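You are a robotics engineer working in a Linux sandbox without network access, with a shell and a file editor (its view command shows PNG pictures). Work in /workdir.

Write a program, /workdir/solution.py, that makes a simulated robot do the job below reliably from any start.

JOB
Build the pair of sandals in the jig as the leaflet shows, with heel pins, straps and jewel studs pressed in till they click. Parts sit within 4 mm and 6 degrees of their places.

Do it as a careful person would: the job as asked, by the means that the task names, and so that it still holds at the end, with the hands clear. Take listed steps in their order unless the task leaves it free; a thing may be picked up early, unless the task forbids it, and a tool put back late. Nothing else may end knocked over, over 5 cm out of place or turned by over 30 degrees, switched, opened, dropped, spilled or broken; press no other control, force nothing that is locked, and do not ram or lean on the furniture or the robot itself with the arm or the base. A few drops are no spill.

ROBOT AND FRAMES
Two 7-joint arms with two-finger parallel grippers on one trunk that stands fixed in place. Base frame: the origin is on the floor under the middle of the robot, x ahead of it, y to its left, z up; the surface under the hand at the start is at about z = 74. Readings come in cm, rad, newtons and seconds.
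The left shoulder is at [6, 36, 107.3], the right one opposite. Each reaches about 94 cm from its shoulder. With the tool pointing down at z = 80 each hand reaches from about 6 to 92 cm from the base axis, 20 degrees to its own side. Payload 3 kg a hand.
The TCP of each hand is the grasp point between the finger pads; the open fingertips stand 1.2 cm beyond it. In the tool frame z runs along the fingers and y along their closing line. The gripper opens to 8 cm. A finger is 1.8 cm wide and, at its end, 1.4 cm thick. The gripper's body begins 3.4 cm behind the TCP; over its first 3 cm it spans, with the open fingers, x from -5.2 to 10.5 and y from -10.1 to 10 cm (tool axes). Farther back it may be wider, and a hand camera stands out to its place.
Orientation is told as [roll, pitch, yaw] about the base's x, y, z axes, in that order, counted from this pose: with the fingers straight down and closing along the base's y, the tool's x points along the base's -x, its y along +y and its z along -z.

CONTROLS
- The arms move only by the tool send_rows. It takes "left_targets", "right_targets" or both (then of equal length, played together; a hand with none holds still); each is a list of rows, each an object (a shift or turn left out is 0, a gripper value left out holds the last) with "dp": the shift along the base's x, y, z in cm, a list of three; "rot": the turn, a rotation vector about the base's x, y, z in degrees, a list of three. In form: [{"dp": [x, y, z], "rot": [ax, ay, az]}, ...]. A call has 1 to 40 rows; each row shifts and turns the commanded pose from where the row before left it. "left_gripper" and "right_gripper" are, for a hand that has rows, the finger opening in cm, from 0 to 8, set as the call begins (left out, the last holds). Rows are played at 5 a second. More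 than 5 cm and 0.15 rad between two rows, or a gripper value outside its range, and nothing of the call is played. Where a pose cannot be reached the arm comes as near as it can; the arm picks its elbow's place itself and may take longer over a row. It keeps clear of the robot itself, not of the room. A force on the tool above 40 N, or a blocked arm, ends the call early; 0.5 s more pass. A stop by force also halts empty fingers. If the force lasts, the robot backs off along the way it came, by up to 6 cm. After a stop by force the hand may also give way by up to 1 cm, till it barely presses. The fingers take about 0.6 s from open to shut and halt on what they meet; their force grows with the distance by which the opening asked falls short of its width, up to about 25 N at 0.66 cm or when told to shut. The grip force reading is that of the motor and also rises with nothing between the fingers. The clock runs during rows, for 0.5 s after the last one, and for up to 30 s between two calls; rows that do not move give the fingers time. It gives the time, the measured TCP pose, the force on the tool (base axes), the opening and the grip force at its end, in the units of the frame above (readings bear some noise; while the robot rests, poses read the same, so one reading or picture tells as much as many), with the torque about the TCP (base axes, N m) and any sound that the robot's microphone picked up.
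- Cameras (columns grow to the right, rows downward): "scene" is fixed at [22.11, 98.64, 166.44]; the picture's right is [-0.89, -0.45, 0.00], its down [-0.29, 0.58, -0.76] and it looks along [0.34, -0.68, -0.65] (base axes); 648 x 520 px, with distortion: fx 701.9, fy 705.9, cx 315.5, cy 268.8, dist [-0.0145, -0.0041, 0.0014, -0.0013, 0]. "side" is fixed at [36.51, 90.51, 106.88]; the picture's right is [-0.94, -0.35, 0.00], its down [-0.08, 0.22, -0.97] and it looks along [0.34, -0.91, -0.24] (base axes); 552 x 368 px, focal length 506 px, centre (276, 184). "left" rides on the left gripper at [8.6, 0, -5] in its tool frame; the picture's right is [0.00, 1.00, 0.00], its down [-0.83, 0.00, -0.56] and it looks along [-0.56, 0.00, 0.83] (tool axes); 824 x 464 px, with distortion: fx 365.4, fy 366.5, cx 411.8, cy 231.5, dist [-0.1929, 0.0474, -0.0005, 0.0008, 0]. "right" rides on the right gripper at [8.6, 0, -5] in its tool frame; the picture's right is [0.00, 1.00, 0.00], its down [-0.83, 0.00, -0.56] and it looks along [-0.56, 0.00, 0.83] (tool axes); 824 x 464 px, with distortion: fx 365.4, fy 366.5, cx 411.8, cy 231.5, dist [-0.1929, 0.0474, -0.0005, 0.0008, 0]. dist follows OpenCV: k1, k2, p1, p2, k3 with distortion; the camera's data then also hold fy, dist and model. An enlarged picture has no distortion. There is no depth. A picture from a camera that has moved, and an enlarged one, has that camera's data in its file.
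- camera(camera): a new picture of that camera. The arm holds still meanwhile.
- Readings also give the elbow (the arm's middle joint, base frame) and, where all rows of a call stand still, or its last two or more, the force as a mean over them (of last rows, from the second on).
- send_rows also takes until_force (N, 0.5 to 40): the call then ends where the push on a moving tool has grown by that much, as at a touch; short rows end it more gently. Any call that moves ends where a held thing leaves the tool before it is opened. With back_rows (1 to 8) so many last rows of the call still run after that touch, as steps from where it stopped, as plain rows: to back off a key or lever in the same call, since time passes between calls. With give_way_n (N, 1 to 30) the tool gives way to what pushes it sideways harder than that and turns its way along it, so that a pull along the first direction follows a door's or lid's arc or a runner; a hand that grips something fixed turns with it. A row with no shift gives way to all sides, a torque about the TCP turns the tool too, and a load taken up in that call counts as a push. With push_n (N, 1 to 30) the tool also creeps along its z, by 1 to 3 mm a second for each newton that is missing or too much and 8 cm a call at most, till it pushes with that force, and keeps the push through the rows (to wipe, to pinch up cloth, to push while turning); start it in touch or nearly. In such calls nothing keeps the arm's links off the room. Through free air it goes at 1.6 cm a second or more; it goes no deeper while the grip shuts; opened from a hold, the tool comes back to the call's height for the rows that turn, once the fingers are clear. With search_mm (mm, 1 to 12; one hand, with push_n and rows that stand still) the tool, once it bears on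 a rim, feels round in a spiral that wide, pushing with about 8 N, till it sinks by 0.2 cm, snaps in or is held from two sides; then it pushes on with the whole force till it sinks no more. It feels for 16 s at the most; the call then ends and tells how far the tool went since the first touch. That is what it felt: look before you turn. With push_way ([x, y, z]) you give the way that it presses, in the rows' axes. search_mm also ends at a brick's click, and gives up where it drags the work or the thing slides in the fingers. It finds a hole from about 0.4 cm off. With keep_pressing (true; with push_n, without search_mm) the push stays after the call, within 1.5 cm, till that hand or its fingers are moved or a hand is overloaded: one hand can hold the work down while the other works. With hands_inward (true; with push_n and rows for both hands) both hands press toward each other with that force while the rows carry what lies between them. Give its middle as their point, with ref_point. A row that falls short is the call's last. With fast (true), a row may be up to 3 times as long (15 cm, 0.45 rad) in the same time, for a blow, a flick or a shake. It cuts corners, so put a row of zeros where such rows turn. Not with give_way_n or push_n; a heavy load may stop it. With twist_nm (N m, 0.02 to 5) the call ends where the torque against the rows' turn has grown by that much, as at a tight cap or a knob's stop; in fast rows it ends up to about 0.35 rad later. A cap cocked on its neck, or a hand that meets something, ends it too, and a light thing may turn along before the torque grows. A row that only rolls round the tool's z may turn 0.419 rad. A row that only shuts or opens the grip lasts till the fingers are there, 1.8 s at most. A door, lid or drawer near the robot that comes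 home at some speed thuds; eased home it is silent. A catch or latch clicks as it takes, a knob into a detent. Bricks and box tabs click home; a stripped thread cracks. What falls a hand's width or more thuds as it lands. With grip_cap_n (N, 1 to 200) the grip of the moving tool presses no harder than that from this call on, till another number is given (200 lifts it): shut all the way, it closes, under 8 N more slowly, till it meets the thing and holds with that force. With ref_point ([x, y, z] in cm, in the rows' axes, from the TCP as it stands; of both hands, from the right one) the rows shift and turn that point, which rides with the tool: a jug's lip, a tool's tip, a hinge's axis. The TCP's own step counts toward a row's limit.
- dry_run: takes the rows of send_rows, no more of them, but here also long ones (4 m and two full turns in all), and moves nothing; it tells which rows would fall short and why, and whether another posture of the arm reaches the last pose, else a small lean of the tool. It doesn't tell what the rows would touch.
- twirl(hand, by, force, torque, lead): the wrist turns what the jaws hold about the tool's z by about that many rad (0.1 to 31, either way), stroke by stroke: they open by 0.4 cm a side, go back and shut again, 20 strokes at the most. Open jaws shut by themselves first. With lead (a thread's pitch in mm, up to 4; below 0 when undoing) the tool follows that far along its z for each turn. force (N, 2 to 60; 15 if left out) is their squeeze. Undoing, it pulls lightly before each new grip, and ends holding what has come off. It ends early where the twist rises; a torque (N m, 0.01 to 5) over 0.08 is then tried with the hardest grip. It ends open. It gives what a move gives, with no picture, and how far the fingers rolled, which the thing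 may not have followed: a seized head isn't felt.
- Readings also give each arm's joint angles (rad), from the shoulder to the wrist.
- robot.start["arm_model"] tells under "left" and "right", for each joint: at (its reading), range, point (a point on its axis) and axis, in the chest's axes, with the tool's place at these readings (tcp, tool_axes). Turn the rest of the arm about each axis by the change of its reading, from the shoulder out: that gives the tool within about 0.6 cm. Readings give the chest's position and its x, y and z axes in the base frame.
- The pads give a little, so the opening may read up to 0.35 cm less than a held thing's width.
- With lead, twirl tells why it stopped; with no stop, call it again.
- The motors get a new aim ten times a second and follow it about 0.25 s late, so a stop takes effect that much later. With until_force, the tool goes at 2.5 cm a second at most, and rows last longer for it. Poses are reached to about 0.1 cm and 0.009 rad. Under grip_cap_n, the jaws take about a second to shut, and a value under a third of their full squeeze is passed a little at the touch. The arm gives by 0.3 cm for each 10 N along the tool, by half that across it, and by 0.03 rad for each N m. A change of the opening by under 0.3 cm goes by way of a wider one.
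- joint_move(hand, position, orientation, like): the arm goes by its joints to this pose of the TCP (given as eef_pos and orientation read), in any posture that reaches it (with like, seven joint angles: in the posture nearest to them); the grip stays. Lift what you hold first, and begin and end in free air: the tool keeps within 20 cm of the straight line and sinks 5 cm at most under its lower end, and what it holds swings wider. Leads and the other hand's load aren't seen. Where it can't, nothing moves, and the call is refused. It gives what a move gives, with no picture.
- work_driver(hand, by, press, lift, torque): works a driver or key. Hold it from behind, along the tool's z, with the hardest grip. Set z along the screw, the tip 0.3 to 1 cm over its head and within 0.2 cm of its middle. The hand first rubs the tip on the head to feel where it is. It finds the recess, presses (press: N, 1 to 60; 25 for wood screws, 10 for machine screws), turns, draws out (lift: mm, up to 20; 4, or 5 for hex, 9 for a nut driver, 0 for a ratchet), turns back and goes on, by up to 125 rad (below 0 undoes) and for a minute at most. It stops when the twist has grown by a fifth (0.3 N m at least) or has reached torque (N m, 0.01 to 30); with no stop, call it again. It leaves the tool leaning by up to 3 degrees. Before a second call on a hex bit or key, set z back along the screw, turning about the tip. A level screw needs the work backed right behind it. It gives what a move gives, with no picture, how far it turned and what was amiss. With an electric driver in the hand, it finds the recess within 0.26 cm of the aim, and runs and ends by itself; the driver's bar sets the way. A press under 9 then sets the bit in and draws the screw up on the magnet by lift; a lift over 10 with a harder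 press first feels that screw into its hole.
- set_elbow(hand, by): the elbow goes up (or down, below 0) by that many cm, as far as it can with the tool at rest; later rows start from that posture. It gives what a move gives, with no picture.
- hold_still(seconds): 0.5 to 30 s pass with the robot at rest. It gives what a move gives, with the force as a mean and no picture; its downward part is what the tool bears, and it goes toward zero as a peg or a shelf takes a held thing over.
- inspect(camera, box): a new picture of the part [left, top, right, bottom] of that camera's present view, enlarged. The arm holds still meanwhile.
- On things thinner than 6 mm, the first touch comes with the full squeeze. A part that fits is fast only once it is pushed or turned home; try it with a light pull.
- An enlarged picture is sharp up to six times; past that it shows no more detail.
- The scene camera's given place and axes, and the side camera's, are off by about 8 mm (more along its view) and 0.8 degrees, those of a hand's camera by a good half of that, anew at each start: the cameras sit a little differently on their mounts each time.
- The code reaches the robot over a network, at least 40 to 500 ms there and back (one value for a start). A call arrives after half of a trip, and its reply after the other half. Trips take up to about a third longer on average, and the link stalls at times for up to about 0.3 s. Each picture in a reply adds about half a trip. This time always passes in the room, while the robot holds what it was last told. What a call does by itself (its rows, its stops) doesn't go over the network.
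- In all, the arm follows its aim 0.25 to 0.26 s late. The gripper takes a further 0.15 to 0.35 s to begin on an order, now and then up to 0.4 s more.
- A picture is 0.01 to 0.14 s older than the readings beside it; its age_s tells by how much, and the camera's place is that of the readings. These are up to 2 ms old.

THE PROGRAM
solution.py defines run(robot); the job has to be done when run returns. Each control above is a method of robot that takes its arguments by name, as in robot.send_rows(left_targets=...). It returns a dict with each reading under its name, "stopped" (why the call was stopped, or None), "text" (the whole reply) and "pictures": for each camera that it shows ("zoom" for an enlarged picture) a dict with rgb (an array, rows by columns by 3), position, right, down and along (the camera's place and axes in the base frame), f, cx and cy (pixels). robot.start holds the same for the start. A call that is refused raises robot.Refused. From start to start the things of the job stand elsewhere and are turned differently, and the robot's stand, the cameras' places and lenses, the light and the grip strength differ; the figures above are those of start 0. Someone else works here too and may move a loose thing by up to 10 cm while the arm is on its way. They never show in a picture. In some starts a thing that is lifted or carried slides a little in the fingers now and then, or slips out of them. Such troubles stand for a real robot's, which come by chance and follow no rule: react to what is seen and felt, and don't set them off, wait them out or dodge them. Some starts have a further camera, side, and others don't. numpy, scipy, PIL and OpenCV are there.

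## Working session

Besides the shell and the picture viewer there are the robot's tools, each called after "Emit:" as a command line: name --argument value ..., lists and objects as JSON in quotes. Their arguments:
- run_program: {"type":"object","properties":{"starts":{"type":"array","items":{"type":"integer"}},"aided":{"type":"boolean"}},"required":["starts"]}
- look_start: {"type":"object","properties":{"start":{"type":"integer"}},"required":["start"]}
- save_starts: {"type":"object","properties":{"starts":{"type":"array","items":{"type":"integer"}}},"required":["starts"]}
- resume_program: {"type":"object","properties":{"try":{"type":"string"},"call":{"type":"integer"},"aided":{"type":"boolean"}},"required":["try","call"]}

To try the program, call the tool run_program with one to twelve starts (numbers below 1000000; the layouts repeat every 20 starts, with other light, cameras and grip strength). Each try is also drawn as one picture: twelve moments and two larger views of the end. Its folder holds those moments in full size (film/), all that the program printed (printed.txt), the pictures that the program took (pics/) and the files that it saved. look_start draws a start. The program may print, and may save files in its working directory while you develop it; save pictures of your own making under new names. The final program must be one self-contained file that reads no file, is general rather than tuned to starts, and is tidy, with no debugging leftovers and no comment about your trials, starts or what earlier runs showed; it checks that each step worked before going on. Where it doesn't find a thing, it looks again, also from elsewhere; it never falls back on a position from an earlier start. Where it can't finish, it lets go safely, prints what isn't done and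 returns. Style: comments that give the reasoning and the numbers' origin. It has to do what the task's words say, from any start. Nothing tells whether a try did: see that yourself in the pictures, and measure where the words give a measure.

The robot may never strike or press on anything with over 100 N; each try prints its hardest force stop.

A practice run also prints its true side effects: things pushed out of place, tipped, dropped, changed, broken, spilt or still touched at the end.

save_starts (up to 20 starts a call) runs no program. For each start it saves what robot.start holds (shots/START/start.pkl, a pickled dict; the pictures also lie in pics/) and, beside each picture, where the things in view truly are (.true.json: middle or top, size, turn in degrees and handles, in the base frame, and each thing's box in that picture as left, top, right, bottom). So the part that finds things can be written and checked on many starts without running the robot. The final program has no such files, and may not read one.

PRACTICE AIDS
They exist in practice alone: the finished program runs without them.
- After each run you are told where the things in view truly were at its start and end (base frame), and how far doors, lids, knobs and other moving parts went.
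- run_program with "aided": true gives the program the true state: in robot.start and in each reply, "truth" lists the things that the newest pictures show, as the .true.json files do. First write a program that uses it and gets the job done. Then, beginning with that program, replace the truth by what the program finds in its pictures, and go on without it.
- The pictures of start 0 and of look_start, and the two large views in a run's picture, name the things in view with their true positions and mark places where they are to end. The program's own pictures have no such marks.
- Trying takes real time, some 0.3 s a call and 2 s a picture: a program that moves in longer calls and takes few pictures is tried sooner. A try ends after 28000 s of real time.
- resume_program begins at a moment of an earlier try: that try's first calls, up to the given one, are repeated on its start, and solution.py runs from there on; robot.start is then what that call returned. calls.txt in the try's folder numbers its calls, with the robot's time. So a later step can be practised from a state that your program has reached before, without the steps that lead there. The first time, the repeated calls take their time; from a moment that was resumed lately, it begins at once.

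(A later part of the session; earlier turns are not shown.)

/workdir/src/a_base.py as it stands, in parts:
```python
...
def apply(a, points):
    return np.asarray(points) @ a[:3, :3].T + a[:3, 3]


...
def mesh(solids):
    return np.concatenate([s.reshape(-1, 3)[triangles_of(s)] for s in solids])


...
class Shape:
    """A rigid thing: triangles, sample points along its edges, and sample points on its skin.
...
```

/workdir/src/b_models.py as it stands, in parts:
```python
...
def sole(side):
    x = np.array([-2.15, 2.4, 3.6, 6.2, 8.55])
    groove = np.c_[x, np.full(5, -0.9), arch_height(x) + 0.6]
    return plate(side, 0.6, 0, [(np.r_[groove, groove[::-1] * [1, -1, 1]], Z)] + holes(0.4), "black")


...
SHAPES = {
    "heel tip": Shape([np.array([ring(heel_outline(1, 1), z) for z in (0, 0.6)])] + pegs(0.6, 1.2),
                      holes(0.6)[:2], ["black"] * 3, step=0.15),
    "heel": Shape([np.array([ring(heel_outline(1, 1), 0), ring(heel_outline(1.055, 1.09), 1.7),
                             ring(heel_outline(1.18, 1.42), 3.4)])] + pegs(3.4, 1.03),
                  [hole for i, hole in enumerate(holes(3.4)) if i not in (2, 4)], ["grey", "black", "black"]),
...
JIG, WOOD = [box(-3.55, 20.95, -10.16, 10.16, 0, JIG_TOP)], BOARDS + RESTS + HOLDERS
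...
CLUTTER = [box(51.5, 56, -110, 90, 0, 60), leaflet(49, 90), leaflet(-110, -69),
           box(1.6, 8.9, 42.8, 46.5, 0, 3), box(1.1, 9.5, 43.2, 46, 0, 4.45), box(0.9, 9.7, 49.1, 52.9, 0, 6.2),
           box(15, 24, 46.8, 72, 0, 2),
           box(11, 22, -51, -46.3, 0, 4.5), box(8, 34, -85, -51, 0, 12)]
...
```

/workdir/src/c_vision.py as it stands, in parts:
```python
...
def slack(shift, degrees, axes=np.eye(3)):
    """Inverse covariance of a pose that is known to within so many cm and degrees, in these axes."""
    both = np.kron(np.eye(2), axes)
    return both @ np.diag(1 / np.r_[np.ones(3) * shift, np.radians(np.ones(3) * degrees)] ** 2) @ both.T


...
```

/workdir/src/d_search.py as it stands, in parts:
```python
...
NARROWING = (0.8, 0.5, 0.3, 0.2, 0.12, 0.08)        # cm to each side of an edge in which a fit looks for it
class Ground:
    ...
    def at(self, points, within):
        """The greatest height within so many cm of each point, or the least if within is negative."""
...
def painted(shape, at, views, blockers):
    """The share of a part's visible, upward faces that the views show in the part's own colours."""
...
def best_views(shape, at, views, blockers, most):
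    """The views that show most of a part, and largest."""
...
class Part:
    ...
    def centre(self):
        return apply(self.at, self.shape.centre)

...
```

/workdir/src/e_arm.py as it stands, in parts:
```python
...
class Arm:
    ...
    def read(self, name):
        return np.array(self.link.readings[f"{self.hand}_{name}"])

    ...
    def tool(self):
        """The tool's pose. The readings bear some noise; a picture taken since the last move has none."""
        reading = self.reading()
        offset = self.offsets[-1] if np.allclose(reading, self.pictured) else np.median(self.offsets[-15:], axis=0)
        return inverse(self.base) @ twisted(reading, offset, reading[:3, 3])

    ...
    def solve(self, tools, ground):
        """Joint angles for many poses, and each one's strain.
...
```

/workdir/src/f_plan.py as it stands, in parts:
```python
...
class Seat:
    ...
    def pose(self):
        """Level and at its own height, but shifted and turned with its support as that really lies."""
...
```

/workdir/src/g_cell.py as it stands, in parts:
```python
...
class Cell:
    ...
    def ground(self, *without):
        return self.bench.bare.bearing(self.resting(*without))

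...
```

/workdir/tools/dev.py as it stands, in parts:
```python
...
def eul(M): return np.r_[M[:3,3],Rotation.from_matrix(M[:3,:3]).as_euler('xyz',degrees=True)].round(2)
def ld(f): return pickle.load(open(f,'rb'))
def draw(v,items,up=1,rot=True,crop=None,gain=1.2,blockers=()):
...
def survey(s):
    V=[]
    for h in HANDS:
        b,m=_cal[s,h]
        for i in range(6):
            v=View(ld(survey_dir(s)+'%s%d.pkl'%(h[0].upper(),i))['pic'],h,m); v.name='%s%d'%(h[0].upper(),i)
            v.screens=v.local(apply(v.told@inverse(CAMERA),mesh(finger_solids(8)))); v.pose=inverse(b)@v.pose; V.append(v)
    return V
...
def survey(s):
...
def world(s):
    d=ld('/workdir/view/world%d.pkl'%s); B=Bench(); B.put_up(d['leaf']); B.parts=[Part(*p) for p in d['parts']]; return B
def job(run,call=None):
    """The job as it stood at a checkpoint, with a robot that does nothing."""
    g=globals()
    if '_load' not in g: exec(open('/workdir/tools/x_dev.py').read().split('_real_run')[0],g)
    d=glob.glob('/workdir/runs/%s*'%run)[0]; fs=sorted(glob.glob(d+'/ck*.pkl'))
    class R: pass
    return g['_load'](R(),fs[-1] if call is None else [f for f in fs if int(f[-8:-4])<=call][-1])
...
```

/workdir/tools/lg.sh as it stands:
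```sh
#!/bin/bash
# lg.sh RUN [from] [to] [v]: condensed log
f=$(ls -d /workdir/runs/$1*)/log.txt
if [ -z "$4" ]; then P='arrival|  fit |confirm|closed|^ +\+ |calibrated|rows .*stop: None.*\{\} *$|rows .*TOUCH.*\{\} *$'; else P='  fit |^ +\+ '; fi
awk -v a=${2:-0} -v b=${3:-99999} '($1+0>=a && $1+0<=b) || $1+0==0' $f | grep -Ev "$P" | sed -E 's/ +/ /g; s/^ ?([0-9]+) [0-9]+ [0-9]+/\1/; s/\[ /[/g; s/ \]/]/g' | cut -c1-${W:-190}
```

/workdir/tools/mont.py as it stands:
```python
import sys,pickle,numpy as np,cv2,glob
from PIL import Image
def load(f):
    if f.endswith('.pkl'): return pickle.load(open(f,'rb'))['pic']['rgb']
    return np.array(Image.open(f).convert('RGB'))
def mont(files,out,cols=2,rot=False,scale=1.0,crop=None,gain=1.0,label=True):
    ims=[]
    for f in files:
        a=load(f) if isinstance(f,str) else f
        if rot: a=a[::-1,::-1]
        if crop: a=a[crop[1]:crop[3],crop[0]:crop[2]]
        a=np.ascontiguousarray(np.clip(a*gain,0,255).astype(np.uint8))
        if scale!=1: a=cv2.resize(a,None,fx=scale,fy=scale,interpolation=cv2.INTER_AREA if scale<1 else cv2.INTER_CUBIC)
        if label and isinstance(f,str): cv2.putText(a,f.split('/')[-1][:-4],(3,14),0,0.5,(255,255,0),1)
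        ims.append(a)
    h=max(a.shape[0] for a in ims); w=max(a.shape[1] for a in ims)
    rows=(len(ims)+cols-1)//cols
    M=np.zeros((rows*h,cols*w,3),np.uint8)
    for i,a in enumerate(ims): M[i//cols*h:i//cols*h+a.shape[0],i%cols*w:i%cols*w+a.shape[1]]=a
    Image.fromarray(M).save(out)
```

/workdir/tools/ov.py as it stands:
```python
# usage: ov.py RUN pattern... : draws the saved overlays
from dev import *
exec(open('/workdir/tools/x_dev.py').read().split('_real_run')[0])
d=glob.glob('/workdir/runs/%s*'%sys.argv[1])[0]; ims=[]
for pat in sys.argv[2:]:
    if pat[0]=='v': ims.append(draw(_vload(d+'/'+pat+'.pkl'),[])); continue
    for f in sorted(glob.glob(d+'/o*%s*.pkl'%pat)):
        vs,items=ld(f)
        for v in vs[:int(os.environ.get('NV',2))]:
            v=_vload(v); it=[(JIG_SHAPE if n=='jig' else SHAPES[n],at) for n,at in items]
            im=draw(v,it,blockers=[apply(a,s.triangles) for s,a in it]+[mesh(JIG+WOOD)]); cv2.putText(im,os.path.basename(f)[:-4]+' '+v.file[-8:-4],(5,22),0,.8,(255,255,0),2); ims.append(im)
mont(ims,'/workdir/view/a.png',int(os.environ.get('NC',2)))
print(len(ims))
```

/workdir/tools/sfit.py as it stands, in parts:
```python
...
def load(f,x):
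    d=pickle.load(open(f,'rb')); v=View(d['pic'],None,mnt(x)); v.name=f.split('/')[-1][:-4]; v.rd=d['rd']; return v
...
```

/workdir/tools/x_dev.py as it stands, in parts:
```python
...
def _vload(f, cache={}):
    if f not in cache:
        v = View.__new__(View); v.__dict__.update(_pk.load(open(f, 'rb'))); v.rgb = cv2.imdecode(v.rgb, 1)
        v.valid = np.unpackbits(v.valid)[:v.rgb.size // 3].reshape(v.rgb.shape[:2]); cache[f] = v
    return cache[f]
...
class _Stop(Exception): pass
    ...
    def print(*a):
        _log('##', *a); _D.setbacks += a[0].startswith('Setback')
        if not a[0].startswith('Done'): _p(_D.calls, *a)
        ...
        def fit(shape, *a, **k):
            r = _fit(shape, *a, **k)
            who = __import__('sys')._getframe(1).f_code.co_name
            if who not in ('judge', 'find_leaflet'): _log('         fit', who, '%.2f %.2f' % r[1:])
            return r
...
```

```bash
cd /workdir && W=200 tools/lg.sh 016_start40 45 112 v | grep -v arrival;  W=200 tools/lg.sh 016_start46 325 345 v | grep -v arrival
```

```text
45 examined stud [24.92 40.26 0.5 8.22 9.53 86.45] 0.70 -> stud [24.99 40.33 0.63 -0.01 0. 2.15] 0.99 True ['v026', 'v027', 'v028']
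46 rows right 10 {'right_gripper': 8.0} stop: None F [0.2, -0.2, -0.4] op 8.0 {} 
48 rows right 16 {'right_gripper': 8.0} stop: None F [0.0, 0.8, -0.1] op 8.0 {} 
49 examined stud [14.02 -4.81 1.99 -180. 42. 61.62] 0.65 -> stud [14.11 -5.19 1.42 0. 0.03 0.97] 0.98 True ['v028', 'v029', 'v030']
50 rows right 16 {} stop: None F [0.4, -0.2, -0.6] op 8.0 {} 
51 PLAN left sole [6.9 15.43 1.39 -3.11 -19.81 -105.36] -> None 4.2 l w5.5/6.0 th0 lean20 yaw74 c2.5 | l w5.5/6.5 th0 lean17 yaw-90 c1.0 
52 rows left 8 {'left_gripper': 5.98} stop: None F [0.9, -0.8, -0.5] op 6.0 {} 
53 confirm [0.01 0.02 0.03] [-0.03 -0.02 -0.]
54 rows left 4 {} stop: None F [0.4, 0.7, -0.8] op 6.0 {} 
55 rows left 10 {'until_force': 5} stop: None F [0.3, 0.0, 0.6] op 6.0 {} 
56 rows left 2 {} stop: None F [1.0, 0.7, 0.9] op 6.0 {} 
57 rows left 3 {'left_gripper': 0.0} stop: None F [0.3, 0.7, 0.6] op 5.52 {} 
57 closed 5.52 of 5.54 grip 29.1 off [0. 0.01 -0.03 0.1 0.21 0.1]
58 rows left 6 {'until_force': 15} stop: None F [0.3, -0.5, 0.3] op 4.53 {} 
59 load 1.00 [-0.96 0.05 1.93] [0.49 -0.28 -0.36] ['v032']
60 rows left 26 {} stop: stopped in row 1 (left hand): the held thing left the tool; the commanded pose is now the measured one F [0.4, 0.0, 1.0] op 0.01 {} 
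60 ## Setback: the left sole slipped out of the left hand
61 rows left 4 {} stop: None F [0.5, 0.1, -0.1] op 0.01 {} 
62 rows left 7 {'left_gripper': 8.0} stop: None F [0.9, -0.4, 0.1] op 7.99 {} 
64 rows left 16 {'left_gripper': 8.0} stop: None F [0.4, 0.1, -1.2] op 7.99 {} 
66 rows left 12 {'left_gripper': 8.0} stop: None F [-0.1, -0.3, 0.2] op 7.99 {} 
68 rows left 12 {'left_gripper': 8.0} stop: None F [-0.6, 0.0, 0.8] op 7.99 {} 
69 search [-17.81 -9.22] [31.73 40.32] ['v033', 'v034', 'v035', 'v036'] 
70 PLAN left sole [6.81 15.71 1.44 -2.63 -19.76 -104.91] -> None 4.9 l w5.5/6.0 th0 lean19 yaw75 c2.5 | l w5.5/6.5 th0 lean17 yaw-90 c1.0 
71 rows left 39 {'left_gripper': 5.98} stop: None F [0.5, 0.0, 0.1] op 5.97 {} 
72 confirm [-0.04 0.01 -0.07] [0.01 -0.03 -0.01]
73 rows left 3 {} stop: None F [0.2, 0.0, 0.2] op 5.97 {} 
74 rows left 11 {'until_force': 5} stop: None F [-0.3, -0.6, 0.2] op 5.97 {} 
75 rows left 3 {'left_gripper': 0.0} stop: None F [-0.1, 0.1, 0.5] op 5.48 {} 
75 closed 5.48 of 5.54 grip 28.9 off [-0.01 0. -0.05 -0.37 0.06 0.06]
76 rows left 6 {'until_force': 15} stop: None F [-0.6, 0.1, -0.9] op 5.48 {} 
77 load 1.00 [0.01 0.02 0.02] [-0.14 -0.19 -0.09] ['v038']
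78 rows left 26 {} stop: stopped in row 14 (left hand): the held thing left the tool; the commanded pose is now the measured one F [-0.9, 0.3, 0.6] op 0.0 {} 
78 ## Setback: the left sole slipped out of the left hand
79 rows left 3 {'left_gripper': 8.0} stop: None F [1.1, -0.3, 0.9] op 7.98 {} 
81 rows left 19 {'left_gripper': 8.0} stop: None F [1.1, -0.4, 0.2] op 7.98 {} 
83 rows left 11 {'left_gripper': 8.0} stop: None F [-0.3, 0.3, 0.5] op 7.98 {} 
85 rows left 20 {'left_gripper': 8.0} stop: None F [0.2, -0.3, -0.2] op 7.98 {} 
86 search [-27.89 -12.74] [21.66 36.8] ['v039', 'v040', 'v041', 'v042'] 
87 rows left 12 {} stop: None F [0.2, -0.1, 0.4] op 7.98 {} 
88 PLAN left sole [1.16 14.23 6.04 -0.15 5.79 -160.61] -> None 1.6 r w5.6/6.6 th0 lean5 yaw19 c0.4 | r w5.6/6.6 th0 lean17 yaw90 c1.0 
89 rows right 18 {'right_gripper': 6.57} stop: None F [-0.4, -0.1, -0.7] op 6.6 {} 
90 ## Setback: the left sole doesn't lie as it did
91 rows right 18 {} stop: None F [0.2, -0.9, 0.9] op 6.6 {} 
92 rows left 11 {'left_gripper': 8.0} stop: None F [0.1, -0.2, -0.1] op 7.98 {} 
94 rows left 22 {'left_gripper': 8.0} stop: None F [0.3, 0.6, -0.7] op 7.98 {} 
96 rows left 11 {'left_gripper': 8.0} stop: None F [0.7, -0.2, 0.5] op 7.98 {} 
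97 search [-23.42 -5.29] [10.12 28.25] ['v044', 'v045', 'v046'] 
97 examined left sole [1.16 14.23 6.04 -0.15 5.79 -160.61] 0.00 -> left sole [1.16 14.23 6.04 -0.15 5.79 -160.61] 0.00 False ['v044', 'v045', 'v046']
98 rows left 31 {} stop: None F [0.4, -0.1, 0.3] op 7.98 {} 
99 PLAN pin [20.08 3.72 2.44 -14.61 70.87 81.15] -> None 3.0 r w3.4/4.4 th72 lean0 yaw96 c0.2 | r w3.4/4.4 th72 lean0 yaw120 c2.5 
100 rows right 18 {'right_gripper': 4.38} stop: None F [0.6, -0.7, -0.2] op 4.41 {} 
101 confirm [0.01 0.06 -0.18] [-0.01 0. 0.01]
102 rows right 4 {} stop: None F [0.2, 0.1, 0.5] op 4.41 {} 
103 rows right 10 {'until_force': 5} stop: None F [0.0, 0.0, 0.9] op 4.41 {} 
104 rows right 3 {'right_gripper': 0.0} stop: None F [0.3, 0.3, -0.2] op 3.28 {} 
104 closed 3.28 of 3.38 grip 29.5 off [-0.05 -0.03 0. 0.12 0.4 0.12]
105 rows right 6 {'until_force': 15} stop: None F [0.4, -0.2, 0.4] op 3.28 {} 
106 load 0.95 [-0.08 -0.01 -0.] [0.21 0.06 -0.63] ['v048']
107 rows right 13 {} stop: None F [0.1, -0.3, -0.4] op 3.28 {} 
108 rows right 9 {'until_force': 3} stop: stopped in row 9 (right hand): TOUCH F [0.7, 1.1, 0.4] op 3.28 {} 
108 let go at [-10.01 -15.18 1.64 -38.02 66.3 79.34]
109 rows right 3 {'right_gripper': 4.38} stop: None F [-0.1, -0.7, 0.1] op 4.34 {} 
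110 rows right 6 {} stop: None F [0.5, -0.1, -0.3] op 4.34 {} 
111 rows right 4 {'right_gripper': 8.0} stop: None F [0.4, 0.9, -0.4] op 7.94 {} 
325 rows right 18 {} stop: None F [0.1, -0.8, -0.4] op 8.0 {} 
326 PLAN shank [4.48 40.36 0.69 0.02 -17.61 -7.84] -> None 6.0 l w1.5/2.5 th36 lean18 yaw-7 c0.8 | l w1.5/2.5 th36 lean18 yaw120 c3.4 
327 rows left 7 {'left_gripper': 2.5} stop: None F [0.3, -0.3, 0.0] op 2.47 {} 
328 confirm [0.01 0. 0.02] [0.02 -0.01 -0.]
329 rows left 3 {} stop: None F [-1.1, -0.1, -0.3] op 2.47 {} 
330 rows left 11 {'until_force': 5} stop: None F [-0.7, -0.3, 2.5] op 2.47 {} 
331 rows left 2 {} stop: None F [-0.4, 3.5, 5.3] op 2.44 {} 
332 rows left 2 {} stop: None F [0.5, 1.5, 5.4] op 2.46 {} 
333 rows left 2 {} stop: None F [1.1, 4.3, 9.4] op 2.45 {} 
334 rows left 3 {'left_gripper': 0.0} stop: None F [-0.2, -2.5, 9.6] op 1.36 {} 
334 closed 1.36 of 1.50 grip 44.1 off [0.04 -0.29 -0.06 0.15 -0.03 0.1]
335 rows left 6 {'until_force': 15} stop: None F [0.4, -0.3, -0.7] op 1.36 {} 
336 load 0.94 [-0.02 -0.26 -0.01] [0.16 0.3 0.5] ['v103']
337 rows left 23 {} stop: stopped in row 23 (left hand): the held thing left the tool; the commanded pose is now the measured one F [0.0, 0.4, 0.1] op 0.0 {} 
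337 ## Setback: the shank slipped out of the left hand
338 rows left 10 {'left_gripper': 8.0} stop: None F [-0.4, 0.4, -0.7] op 7.99 {} 
340 rows left 14 {'left_gripper': 8.0} stop: None F [0.4, -0.5, -1.3] op 7.99 {} 
341 examined left sole [-0.17 5.17 4.81 -0.09 -0.04 -0.27] 0.00 -> left sole [-0.12 5.13 4.76 0.03 -0.06 -0.3] 0.91 True ['v103', 'v104', 'v105']
342 rows left 4 {'left_gripper': 8.0} stop: None F [0.1, 0.1, -1.0] op 7.99 {} 
344 rows left 18 {'left_gripper': 8.0} stop: None F [-0.2, 0.3, 0.3] op 7.99 {} 
345 examined right sole [-0.12 -4.95 4.76 -0.17 -0.32 -0.49] 0.00 -> right sole [-0.07 -4.94 4.79 0.08 -0.01 -0.62] 0.90 True ['v105', 'v106', 'v107']
```

```bash
cd /workdir && grep -E "^ *(493|492|494)\b" runs/016_start44/calls.txt | cut -c1-900; head -c 600 runs/016_start44/calls.txt; echo; grep -E "^ *(715)\b" runs/016_start46/calls.txt | cut -c1-600; grep -E "^ *(715) " runs/016_start46/log.txt; ls runs/016_start44 | grep -vE "^(v[0-9]|o0|ck)" ; ls runs/016_start44/pics | head; W=200 tools/lg.sh 015_start20 45 75 v | grep -v arrival | grep -vE "rows"
```

```text
492 1036.0 s inspect
493 1039.5 s send_rows
494 1045.7 s send_rows
1 3.3 s send_rows
2 3.4 s camera
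3 3.5 s camera
4 6.0 s send_rows
5 6.1 s camera
6 6.3 s camera
7 8.4 s send_rows
8 8.4 s camera
9 8.6 s camera
10 11.1 s send_rows
11 11.1 s camera
12 11.3 s camera
13 13.1 s send_rows
14 13.2 s camera
15 13.4 s camera
16 15.6 s send_rows
17 15.6 s camera
18 15.8 s camera
19 18.9 s send_rows
20 18.9 s camera
21 19.1 s camera
22 21.8 s send_rows
23 21.8 s camera
24 22.0 s camera
25 24.4 s send_rows
26 24.5 s camera
27 24.7 s camera
28 30.8 s send_rows
29 30.9 s camera
30 31.1 s camera
31 33.5 s send_rows
32 33.6 s camera
33 33.8 s camera
34 65.8 s send_rows
35 6
715 1499.6 s send_rows
 715 1500 2281       rows right 14 {'right_gripper': 8.0} stop: None F [0.1, -0.4, 0.8] op 7.98 {'stops so far': '1, the hardest at 40 N'} 
 715 1500 2281          arrival [ 2.73 -1.22 -2.5   0.65  1.87  3.8 ]
 715 1500 2281 ## Setback: the right hand didn't arrive (out of reach)
calls.txt
film
film.png
log.txt
pics
printed.txt
solution.py
start.pkl
000_left.json
000_left.png
000_right.json
000_right.png
000_scene.json
000_scene.png
000_side.json
000_side.png
002_left.json
002_left.png
47 examined low strap [24.38 -40.51 0.95 0.02 -0.03 49.82] 0.74 -> low strap [24.37 -40.53 1.05 -0.03 -0.02 49.5] 0.77 True ['v027', 'v028', 'v029']
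51 examined stud [14.06 -5.29 1.26 -14.92 8.25 -6.93] 0.65 -> stud [14.12 -5.17 1.47 -0. -0.01 -2.98] 0.92 True ['v029', 'v030', 'v031']
55 examined stud [24.87 40.26 0.52 0.5 13.6 36.04] 0.61 -> stud [24.99 40.35 0.64 0.02 -0.02 3.59] 0.98 True ['v031', 'v032', 'v033']
57 PLAN left sole [6.9 15.45 1.4 -3.16 -19.7 -105.33] -> None 3.0 l w5.5/6.0 th0 lean19 yaw74 c1.4 | l w5.5/6.5 th0 lean17 yaw-90 c0.8 
59 confirm [-0.01 -0.01 -0.01] [-0.01 0. 0.01]
62 closed 5.53 of 5.54 grip 39.6 off [0.03 -0.05 0.02 -0.25 -0.19 -0.51]
64 load 0.98 [0.04 -0.06 -0.] [0.55 -0.07 0.67] ['v035']
66 let go at [-12.88 8.3 0.92 -0.09 -17.43 89.75]
72 examined left sole [-12.88 8.29 0.83 -0. -17.32 89.73] 0.00 -> left sole [-12.82 8.38 1.51 -0.19 -14.01 89.91] 0.93 True ['v035', 'v036', 'v037']
73 PLAN pin [20.08 3.75 2.42 71.5 4.74 -174.78] -> None 0.7 l w3.4/4.4 th89 lean18 yaw-83 c0.2 | l w3.4/4.4 th89 lean18 yaw0 c0.3 
75 confirm [0. 0.14 -0.41] [-0. -0.01 0.]
```

```bash
cd /workdir/tools && cat > /tmp/a.py <<'E'
from dev import *
for run,c,h in (('016_start44',493,0),('016_start46',715,1)):
    j=job(run,c); r=j.link.readings; print(r['text']); a=j.arms[h]; print(a.limits); print(eul(a.tool()))
    print(a.solve(a.tool()[None],j.ground()))
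E
OMP_NUM_THREADS=1 PYTHONPATH=. python /tmp/a.py; NV=1 python ov.py 016_start40 0053_confirm 0059_load 0077_load 0072_confirm
```

```text
4Traceback (most recent call last):
  File "/tmp/a.py", line 1, in <module>
    from dev import *
  File "/workdir/tools/dev.py", line 3, in <module>
    for _f in sorted(glob.glob('/workdir/src/*.py')): exec(compile(open(_f).read(),_f,'exec'))
                                                      ~~~~^^^^^^^^^^^^^^^^^^^^^^^^^^^^^^^^^^^^
  File "/workdir/src/a_base.py", line 6, in <module>
    import cv2
ModuleNotFoundError: No module named 'cv2'
```

View /workdir/view/a.png

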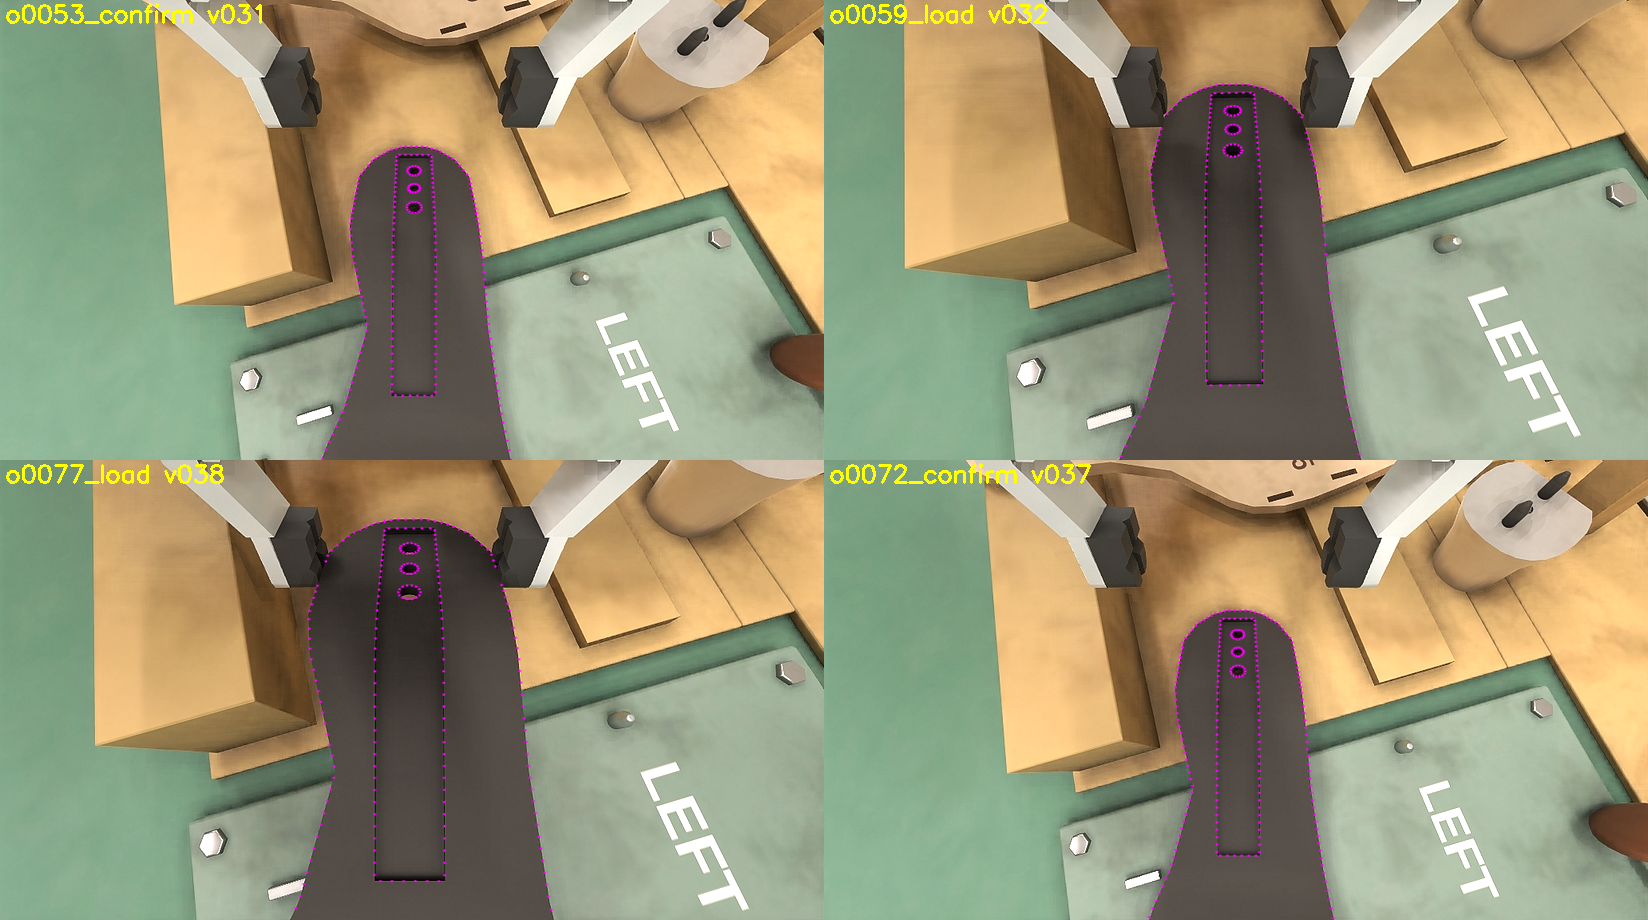

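```bash
cd /workdir/tools && cp /tmp/a.py t_a.py && OMP_NUM_THREADS=1 python t_a.py
```

```text
time_s: 1039.5
left_eef_pos: [62.15, -5.3, 87.86]
left_orientation: [0.007, -0.015, -1.578]
left_wrist_force: [0.8, -0.9, 0.5]
left_ft_torque: [0.0, -0.03, 0.02]
left_opening: 2.27
left_gripper_force: 38.0
left_joint angles: [2.861, -1.552, -1.566, 1.517, -1.553, 1.56, -0.344]
left_elbow: [38.63, 36.93, 107.82]
left hand out of reach, approached as far as the arm can: row 9 (row 9: joint 1 at its end (1 is at the shoulder); short by 3.4 cm and 0.0 rad)
right_eef_pos: [42.07, -57.16, 101.0]
right_orientation: [0.0, -0.002, 0.005]
right_wrist_force: [0.5, -0.5, -0.4]
right_ft_torque: [0.03, -0.04, -0.01]
right_opening: 7.96
right_gripper_force: 0.1
right_joint angles: [-0.871, -0.328, 0.339, 2.573, 0.14, 0.883, -0.644]
right_elbow: [6.33, -32.09, 139.64]
left joints allow a turn about the tool's z of: [3.142, -2.269]
chest position: [-0.01, -0.0, 107.29]
chest axes: [[1.0, 0.0, 0.0], [0.0, 1.0, 0.0], [0.0, 0.0, 1.0]]
stops so far: 1, the hardest at 40 N
[[-2.86 -1.73 -2.86  0.5  -2.86 -0.58 -3.65]
 [ 2.86  1.73  2.86  3.04  2.86  3.12  2.08]]
[  9.55  -2.28  13.98 179.62   0.86  89.53]
(array([[ 0.53,  0.67,  0.12,  1.61, -0.09,  0.85, -0.9 ]]), array([0.05]))
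time_s: 1499.6
left_eef_pos: [68.66, 12.03, 80.24]
left_orientation: [0.0, 0.153, -0.024]
left_wrist_force: [1.1, -0.6, 3.6]
left_ft_torque: [0.02, -0.02, 0.04]
left_opening: 6.08
left_gripper_force: 44.1
left_joint angles: [-1.967, -1.339, 1.922, 1.475, 1.257, 1.403, -0.23]
left_elbow: [25.24, 10.0, 111.75]
right_eef_pos: [59.32, -6.53, 96.93]
right_orientation: [0.03, -0.543, 0.968]
right_wrist_force: [0.1, -0.4, 0.8]
right_ft_torque: [0.02, 0.01, 0.01]
right_opening: 7.98
right_gripper_force: 0.3
right_joint angles: [2.515, -0.408, -2.049, 2.297, -0.15, 0.208, -0.49]
right_elbow: [23.24, -39.69, 134.58]
right hand out of reach, approached as far as the arm can: row 13 (row 13: the arm would meet the other arm; short by 3.6 cm and 0.07 rad)
right joints allow a turn about the tool's z of: [0.0, -1.222]
chest position: [0.0, -0.0, 107.29]
chest axes: [[1.0, 0.0002, 0.0], [-0.0002, 1.0, 0.0001], [0.0, -0.0001, 1.0]]
stops so far: 1, the hardest at 40 N
[[-2.86 -1.73 -2.86  0.5  -2.86 -0.58 -3.65]
 [ 2.86  1.73  2.86  3.04  2.86  3.12  2.08]]
[   6.72  -13.51   23.03  178.28   31.07 -124.45]
(array([[ 0.29,  0.19,  0.24,  2.24,  0.76,  0.31, -1.15]]), array([0.17]))
```

```bash
cd /workdir/tools && cat > t_a.py <<'E'
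import pickle,glob,numpy as np
for run in ('016_start40','016_start44','016_start46'):
    print(run); out=[]
    for f in sorted(glob.glob('/workdir/runs/%s/ck*.pkl'%run)):
        r=pickle.load(open(f,'rb'))['readings']
        out.append('%s L%s z%.0f R%s z%.0f'%(f[-8:-4],np.round(r['left_joint angles'][:3],1),r['left_elbow'][2],np.round(r['right_joint angles'][:3],1),r['right_elbow'][2]))
    for i in range(0,len(out),3): print(' | '.join(out[i:i+3]))
E
python t_a.py
```

```text
016_start40
0049 L[-0.1  0.7  0. ] z128 R[0.4 0.6 0.2] z129 | 0060 L[-0.2  0.6  0.5] z129 R[-0.2 -0.3 -0.3] z140 | 0078 L[0.1 0.3 0.4] z135 R[-0.2 -0.3 -0.3] z140
0090 L[-1.2 -0.4  0.6] z139 R[0.6 0.7 0.3] z127 | 0110 L[-2.6  0.6  2.1] z135 R[0.3 0.3 0.1] z136 | 0130 L[-1.7 -0.4  2.2] z134 R[-0.6 -0.3  0.1] z140
0177 L[-1.5 -0.8  2.1] z126 R[-0.1  0.6  0.4] z129 | 0199 L[-1.5 -0.8  2.2] z125 R[ 0.1 -0.3 -0.1] z140 | 0219 L[-1.6 -0.7  2.2] z128 R[ 0.3 -0.2  0.1] z140
0240 L[-0.7  0.9  1.1] z125 R[ 0.7  0.4 -0.1] z132 | 0263 L[-0.2  0.5  0.7] z131 R[ 0.6  0.5 -0.4] z132 | 0283 L[-0.4  0.9  0.8] z121 R[ 1.   0.5 -0.4] z131
0287 L[-0.5  0.3  0.4] z135 R[ 1.   0.5 -0.4] z131 | 0309 L[-0.2  0.6  0.8] z131 R[ 2.2 -0.9 -1.8] z125 | 0313 L[-0.2  0.6  0.8] z131 R[ 2.4 -0.4 -2.5] z133
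0333 L[-0.5  0.3  0.7] z135 R[ 2.6 -1.2 -1.9] z118 | 0353 L[-0.   0.5  0.6] z132 R[ 2.6 -1.3 -1.7] z116 | 0374 L[-0.3  0.4  0.4] z132 R[ 2.6 -1.2 -1.8] z117
0411 L[0.1 0.3 0. ] z134 R[ 0.9 -1.3 -1.2] z118 | 0425 L[-0.3 -0.3 -0.2] z140 R[ 1.8 -1.4 -1.8] z112 | 0478 L[ 0.7  0.5 -0. ] z132 R[ 1.9 -1.3 -1.6] z116
0510 L[ 0.3 -0.5 -0.8] z138 R[ 1.3  0.2 -0.6] z137 | 0542 L[ 0.7  0.7 -0.6] z127 R[ 0.2 -0.4 -0.7] z139 | 0555 L[ 0.4  0.4 -0.8] z135 R[ 0.2 -0.4 -0.7] z139
0594 L[ 0.4 -0.5 -1. ] z137 R[ 1.   0.5 -0.7] z132 | 0627 L[ 2.8 -0.3 -2.3] z137 R[ 1.7  0.5 -2.2] z137 | 0663 L[ 0.8 -1.  -1.2] z126 R[ 2.8 -0.6 -1.9] z133
0695 L[ 0.9 -1.3 -1.2] z119 R[ 2.  -0.9 -1.5] z126
016_start44
0053 L[-0.4  1.   0.7] z118 R[-1.3  0.4  1. ] z134 | 0066 L[0.  0.2 0.4] z137 R[-1.6 -0.6  1. ] z136 | 0086 L[-1.4 -0.5  0.9] z138 R[-2.3 -0.5  2. ] z134
0116 L[-0.5  1.1  1. ] z117 R[-1.5 -1.   2.1] z122 | 0141 L[0.  0.8 0.7] z125 R[-2.5 -1.   2.3] z120 | 0164 L[0.2 0.5 0.4] z131 R[-1.8 -0.6  1.8] z132
0185 L[0.  0.9 0.5] z120 R[-1.3 -1.2  1.8] z117 | 0208 L[-0.2  0.4  0.2] z133 R[-1.5 -1.   2.1] z122 | 0232 L[-0.   0.5  0.3] z132 R[-1.5 -0.9  2. ] z125
0238 L[ 0.5  0.8 -0.7] z124 R[-1.5 -0.9  2. ] z125 | 0258 L[ 1.   0.6 -0.4] z130 R[-1.9 -0.6  1.9] z131 | 0263 L[ 0.5 -0.5 -1. ] z137 R[-1.6 -0.7  1.8] z131
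0277 L[ 0.5 -0.5 -1. ] z137 R[-1.1 -1.2  1.8] z118 | 0306 L[ 1.3  0.7 -0.6] z127 R[-1.3 -0.   1.3] z139 | 0326 L[ 1.3  0.6 -0.7] z130 R[-2.4 -0.8  2.3] z126
0349 L[ 2.6 -1.4 -1.8] z112 R[-1.8 -0.6  2.3] z131 | 0398 L[ 2.2 -1.3 -1.6] z114 R[0.1 0.6 0.6] z131 | 0411 L[ 0.8 -0.9 -1.2] z129 R[0.2 0.2 0.1] z136
0449 L[ 1.9 -0.3 -1.1] z139 R[-0.5 -0.3  0. ] z140 | 0483 L[ 0.7 -0.8 -1.2] z132 R[-0.3  0.2  0.7] z137 | 0493 L[ 2.9 -1.6 -1.6] z108 R[-0.9 -0.3  0.3] z140
0537 L[ 2.5 -1.2 -1.7] z119 R[-1.2 -0.4  0.7] z139 | 0549 L[ 2.1 -1.4 -1.8] z111 R[-1.2 -0.4  0.7] z139 | 0585 L[ 2.8 -1.3 -1.9] z113 R[-0.1  1.   0.6] z118
0620 L[ 0.4  0.9 -0.1] z122 R[-0.4 -0.3 -0.1] z140 | 0624 L[ 0.7  0.8 -0.6] z124 R[-0.4 -0.3 -0.1] z140 | 0656 L[-0.  -0.4 -0.5] z140 R[0.  0.  0.5] z139
0691 L[ 0.3  0.8 -0.1] z124 R[0.3 0.6 0.2] z130
016_start46
0069 L[-0.6  0.3  0.5] z136 R[-0.   0.5  0.2] z131 | 0085 L[-0.5  0.3  0.7] z136 R[-0.4 -0.3 -0.2] z140 | 0103 L[-0.9  0.2  0.4] z137 R[-0.4 -0.3 -0.2] z140
0122 L[-1.3 -0.4  0.7] z139 R[ 0.7  0.3 -0.1] z135 | 0141 L[-0.2  0.3  0.7] z135 R[-0.6 -0.3  0.1] z140 | 0163 L[-2.6  0.6  2.1] z136 R[0.1 0.3 0.2] z135
0191 L[-0.4  0.8  0.9] z125 R[-1.6  0.3  2.5] z139 | 0214 L[-1.4  0.4  2.5] z139 R[-1.8 -0.7  2.5] z127 | 0238 L[-1.9 -0.5  2.4] z132 R[-0.2  1.2  1. ] z115
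0266 L[-1.8  1.   1.8] z127 R[-0.2  0.8  1. ] z125 | 0289 L[-0.4  0.5  0.8] z132 R[-0.6  0.8  1. ] z126 | 0320 L[-0.3  0.7  0.9] z127 R[-0.6  1.1  1.1] z118
0324 L[-0.6  0.3  0.3] z135 R[-0.6  1.1  1.1] z118 | 0337 L[-0.5  0.2  0.4] z136 R[-1.5 -0.6  1. ] z137 | 0357 L[-1.4  0.2  1.2] z138 R[-1.5 -0.6  1. ] z136
0378 L[-0.7  1.   1.2] z123 R[-0.7  0.6  1.1] z131 | 0382 L[-0.7  1.   1.2] z123 R[ 0.5  0.5 -0.4] z131 | 0406 L[-1.3  1.2  1.4] z118 R[-0.   0.7  0.7] z128
0431 L[-0.4  0.5  0.8] z132 R[-0.1  0.8  0.6] z125 | 0457 L[-0.5  0.9  0.9] z122 R[0.1 0.6 0.6] z129 | 0495 L[-0.8  0.3  0.7] z136 R[0.3 0.7 0.6] z126
0537 L[-0.4  0.3  0.8] z135 R[-0.5 -0.3 -0. ] z140 | 0570 L[-0.9 -0.3  0.4] z140 R[0.3 0.8 0.2] z124 | 0604 L[-1.  -0.3  1.6] z137 R[-0.  -0.4 -0.5] z139
0620 L[-2.1 -1.   2.3] z120 R[ 0.9  0.  -0.4] z139 | 0621 L[-1.7 -0.5  2.3] z133 R[ 0.9  0.  -0.4] z139 | 0645 L[-1.6 -0.6  1.1] z136 R[ 0.5  0.2 -0.5] z137
0669 L[-2.7 -0.9  2.3] z123 R[ 0.8  1.2 -0.3] z112 | 0689 L[-1.8 -0.9  1.2] z130 R[ 1.   0.3 -0.5] z136 | 0715 L[-2.  -1.3  1.9] z112 R[ 2.5 -0.4 -2. ] z135
0741 L[-2.  -1.3  2. ] z112 R[ 2.1 -0.4 -1.7] z136
```

```bash
cd /workdir/tools && free -m | head -2; cat t_why.py; cat t_reach.py; cat > t_a.py <<'E'
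from dev import *
B=world(8)
sh=[p for p in B.parts if p.name=='shank']
for p in sh: print(eul(p.at),p.centre())
p=max(sh,key=lambda p:p.centre()[1])
V=survey(8); vs=best_views(p.shape,p.at,V,[B.triangles],4)
cl=Shape(CLUTTER[3:7],step=0.2)
ims=[draw(v,[(p.shape,p.at),(cl,pose())],up=3,crop=(800,500)) for v in vs]
mont(ims,'/workdir/view/a.png',2)
E
OMP_NUM_THREADS=1 python t_a.py
```

```text
               total        used        free      shared  buff/cache   available
Mem:            3987         368        3576          13         268        3618
from dev import *
class R: start=ld('/workdir/shots/0/start.pkl')
for s,name,xy in eval(sys.argv[1]):
    B=world(s); L=Link(R); arms=[Arm(L,h,pose((52.6,Y0[s%20],74))) for h in HANDS]
    p=min([p for p in B.parts if p.name==name],key=lambda p:np.linalg.norm(p.centre()[:2]-xy))
    l=settled(p.name,p.at,B.bare)
    if l is not None: p.at=l
    print('L',s,name,eul(p.at),'leaf y',B.clutter[-1][0,:,1].round(1),'x',B.clutter[-1][0,:,0].round(1))
    arm=arms[0 if xy[1]>0 else 1]
    for sk in (False,True):
        G=grips_of(name,sk); parts=np.array([p.at@sp for sp in spins(G.shape,15)])
        T=(parts[:,None]@G.tools).reshape(-1,4,4); N=np.tile(np.arange(len(G.tools)),len(parts)); W=G.widths[N]+2*TIGHT
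        lean,roll=angle(T[:,:3,2],-Z),np.abs(90-angle(T[:,:3,1],Z))
        k=(lean<85); T,W,lean,roll=T[k],W[k],lean[k],roll[k]
        tab=headroom(BARE_TABLE,T,W)>=0; T,W,lean,roll=T[tab],W[tab],lean[tab],roll[tab]
        fr=finger_room(B.bare,T,W); hr=headroom(B.bare,T,W); hr2=headroom(B.bare,T@pose(-2.5*Z),W); mr=arm.may_reach(T)
        J,ok=arm.postures(T); spare=np.minimum(J-arm.limits[0],arm.limits[1]-J); wr=arm.wrist_room(J,B.bare)
        c=dict(fingers=fr>=0,body=hr>=0,runin=hr2>=0,may=mr,ik=ok,spare=spare.min(1)>.08,wrist=wr>.7,lean=(lean<70)&(roll<50))
        print('  skew',sk,len(T),{k:int(v.sum()) for k,v in c.items()})
        print('     all but',{k:int(np.all([v for q,v in c.items() if q!=k],0).sum()) for k in c}, 'all but body+runin',int(np.all([v for q,v in c.items() if q not in('body','runin')],0).sum()),'all but reach',int(np.all([v for q,v in c.items() if q not in('may','ik','spare')],0).sum()))
        g=T@inverse(arm.base)[:0].T if 0 else arm.base@T; span=g[:,:3,3]-20.7*g[:,:3,2]-arm.pivots[0]; d=np.hypot(dots(span,g[:,:3,2]),np.linalg.norm(np.cross(span,g[:,:3,2]),axis=1)-8.8)
        free=np.nonzero(c['body']&c['runin'])[0]
        for i in free[np.argsort(d[free])][:4]: print('       free: d %.1f lean %d roll %d w %.1f ik %s spare %.2f(j%d) wrist %.1f'%(d[i],lean[i],roll[i],W[i],ok[i],spare[i].min(),spare[i].argmin()+1,wr[i]),'back dir',(-T[i,:3,2]).round(2),'x',T[i,:3,0].round(2))
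from dev import *
class R: start=ld('/workdir/shots/0/start.pkl')
def desc(h): return '%s w%.1f/%.1f th%d lean%d c%.1f room%.1f'%(h.arm.hand[0],h.width,h.opening,angle(h.grip[:3,2],-Z),angle(h.tool[:3,2],-Z),h.cost,h.arm.wrist_room(h.joints[None],G0)[0])
for s in map(int,sys.argv[1:]):
    B=world(s); L=Link(R); arms=[Arm(L,h,pose((52.6,Y0[s%20],74))) for h in HANDS]; G0=B.bare
    for p in B.parts:
        l=settled(p.name,p.at,B.bare)
        if l is not None and angle(l[2,:3],p.at[2,:3])<(20 if p.name=='stud' else 5) and abs(l[2,3]-p.at[2,3])<.3: p.at=l
    for p in B.parts:
        t=time.time(); G=grips_of(p.name); picks=G.holds(p.at,B.bare,arms); sk=not picks
        if sk: G=grips_of(p.name,True); picks=G.holds(p.at,B.bare,arms)
        t=time.time()-t
        b=min(picks.values(),key=lambda h:h.cost+G.costs[h.number],default=None)
        if sk or b.cost>2.5 or len(picks)<4:
            c=p.centre(); d=min(np.linalg.norm(c+[52.6,Y0[s],74]-[6,y,107.3]) for y in (36,-36))
            print('L%d'%s,p.name,c.round(1),'yaw',int(eul(p.at)[5]),'tilt',int(angle(p.at[:3,2],Z)),'dist %.1f'%d,"SKEW"*sk,len(picks),b and desc(b)+" g%.1f roll%d"%(G.costs[b.number],abs(90-angle(b.tool[:3,1],Z))),'%.1fs'%t,flush=True)
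[  6.3  -43.56   0.63  -0.04 -17.6   32.46] [  9.272 -41.669   0.117]
[   7.15   40.83    0.68   -0.04  -17.7  -178.02] [ 3.628 40.705  0.167]
```

View /workdir/view/a.png

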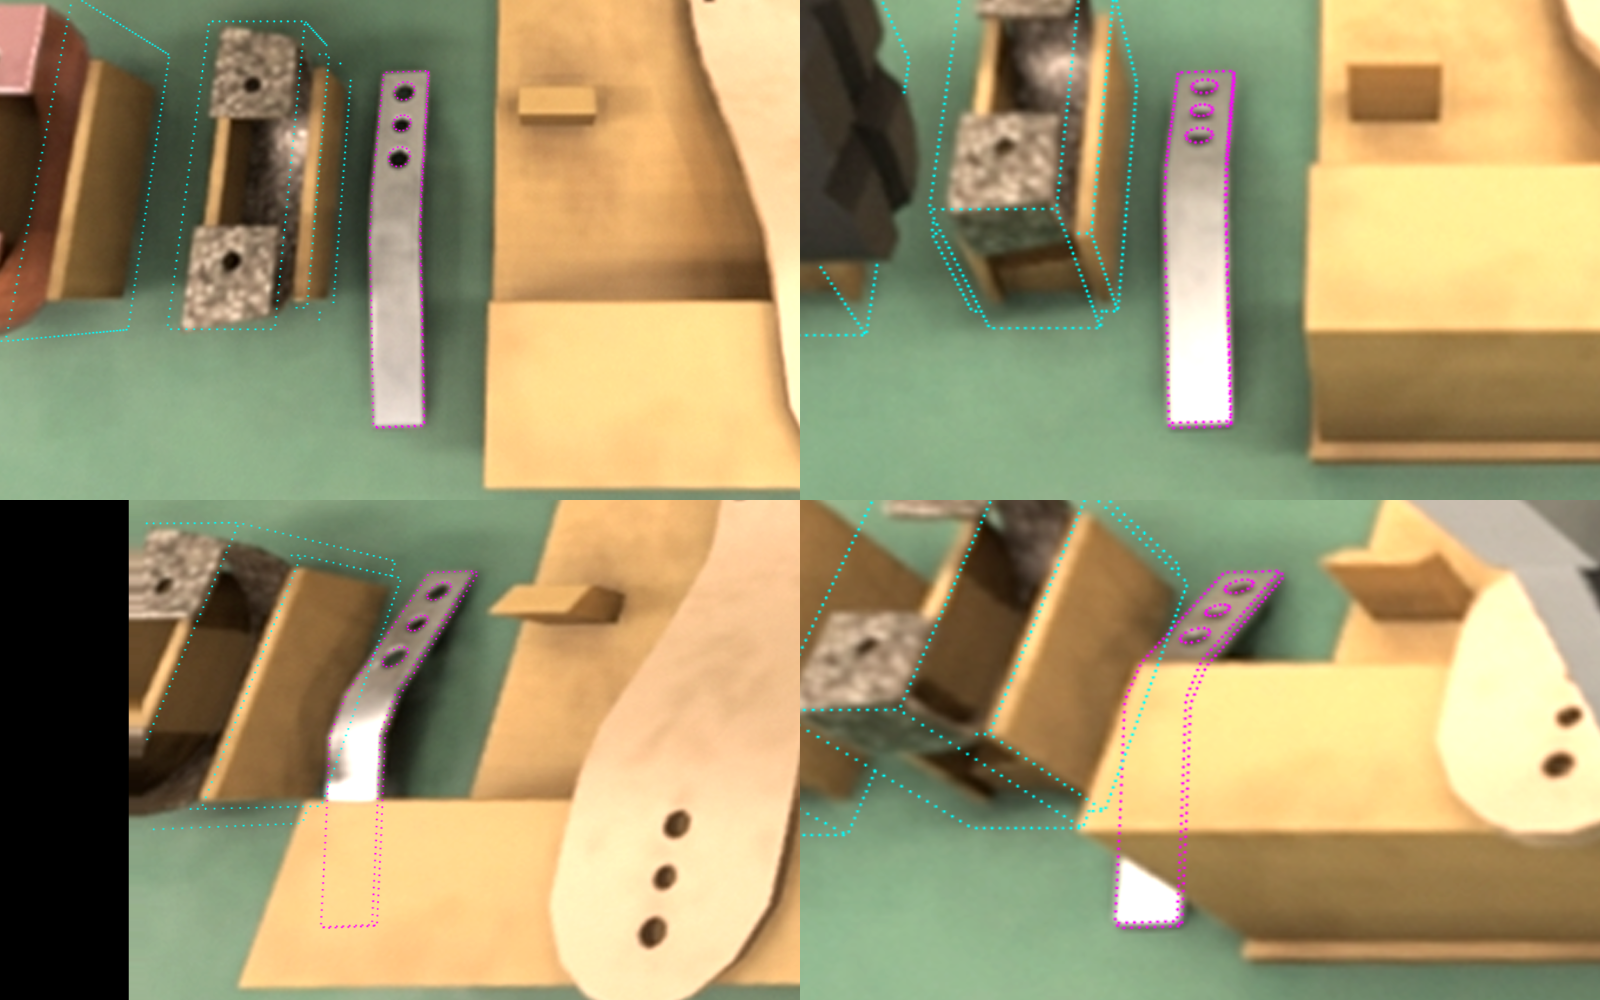

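```bash
cd /workdir/tools && cat > t_a.py <<'E'
from dev import *
exec(open('/workdir/tools/x_dev.py').read().split('_real_run')[0])
ims=[]
for d in sorted(glob.glob('/workdir/runs/016_*')):
    fs=sorted(glob.glob(d+'/o*_seat.pkl')); last={}
    for f in fs:
        vs,items=ld(f); n,at=items[0]; side=at[1,3]>0
        if n.endswith('sole') or n=='shank':
            V=[_vload(v) for v in vs]
            if n=='shank': start=at; sole=last[side]
            else: last[side]=(n,at); sole=(n,at); start=at@pose((0,0,0.4))
            S=SHAPES['shank']; bl=[mesh(JIG+WOOD),apply(sole[1],SHAPES[sole[0]].triangles)]
            a,sc,vis=fit(S,start,V,NARROWING[1:],slack(0.3,3),bl)
            import copy; K=copy.copy(S); K.paint=('black',)
            print(d[-7:],os.path.basename(f),n,'score %.2f vis %.2f'%(sc,vis),'grey %.2f black %.2f'%(painted(S,a,V,bl),painted(K,a,V,bl)),(a-start)[:3,3].round(2))
            if n=='shank' and side: ims+=[draw(v,[(S,a)],crop=(420,300),gain=1.3) for v in V]
mont(ims,'/workdir/view/a.png',4)
E
OMP_NUM_THREADS=1 python t_a.py
```

```text
start40 o0263_seat.pkl left sole score 0.46 vis 0.45 grey 0.02 black 0.90 [0.09 0.   0.03]
start40 o0283_seat.pkl right sole score 0.66 vis 0.58 grey 0.04 black 0.95 [ 0.13  0.06 -0.11]
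start40 o0309_seat.pkl shank score 0.92 vis 0.95 grey 0.86 black 0.11 [ 0. -0. -0.]
start40 o0333_seat.pkl shank score 0.90 vis 0.95 grey 0.81 black 0.17 [ 0.  0. -0.]
start41 o0184_seat.pkl left sole score 0.45 vis 0.75 grey 0.01 black 0.93 [0.11 0.05 0.04]
start41 o0207_seat.pkl right sole score 0.69 vis 0.59 grey 0.03 black 0.97 [ 0.1   0.03 -0.11]
start41 o0230_seat.pkl shank score 0.90 vis 0.81 grey 0.77 black 0.17 [ 0.   -0.01  0.  ]
start41 o0257_seat.pkl shank score 0.90 vis 0.86 grey 0.81 black 0.16 [0.   0.   0.01]
start44 o0208_seat.pkl left sole score 0.68 vis 0.44 grey 0.03 black 0.97 [ 0.03  0.05 -0.16]
start44 o0232_seat.pkl right sole score 0.66 vis 0.35 grey 0.03 black 0.97 [ 0.02  0.01 -0.16]
start44 o0258_seat.pkl shank score 0.85 vis 0.28 grey 0.00 black 0.00 [0. 0. 0.]
start44 o0306_seat.pkl shank score 0.69 vis 0.29 grey 0.00 black 0.00 [-0.01  0.    0.01]
start46 o0289_seat.pkl left sole score 0.80 vis 0.28 grey 0.00 black 0.00 [ 0.02 -0.   -0.17]
start46 o0320_seat.pkl right sole score 0.74 vis 0.19 grey 0.00 black 0.00 [ 0.03 -0.   -0.11]
start46 o0378_seat.pkl shank score 0.89 vis 0.95 grey 0.84 black 0.13 [-0.  0. -0.]
start46 o0406_seat.pkl shank score 0.92 vis 0.95 grey 0.86 black 0.12 [-0.03  0.   -0.  ]
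```

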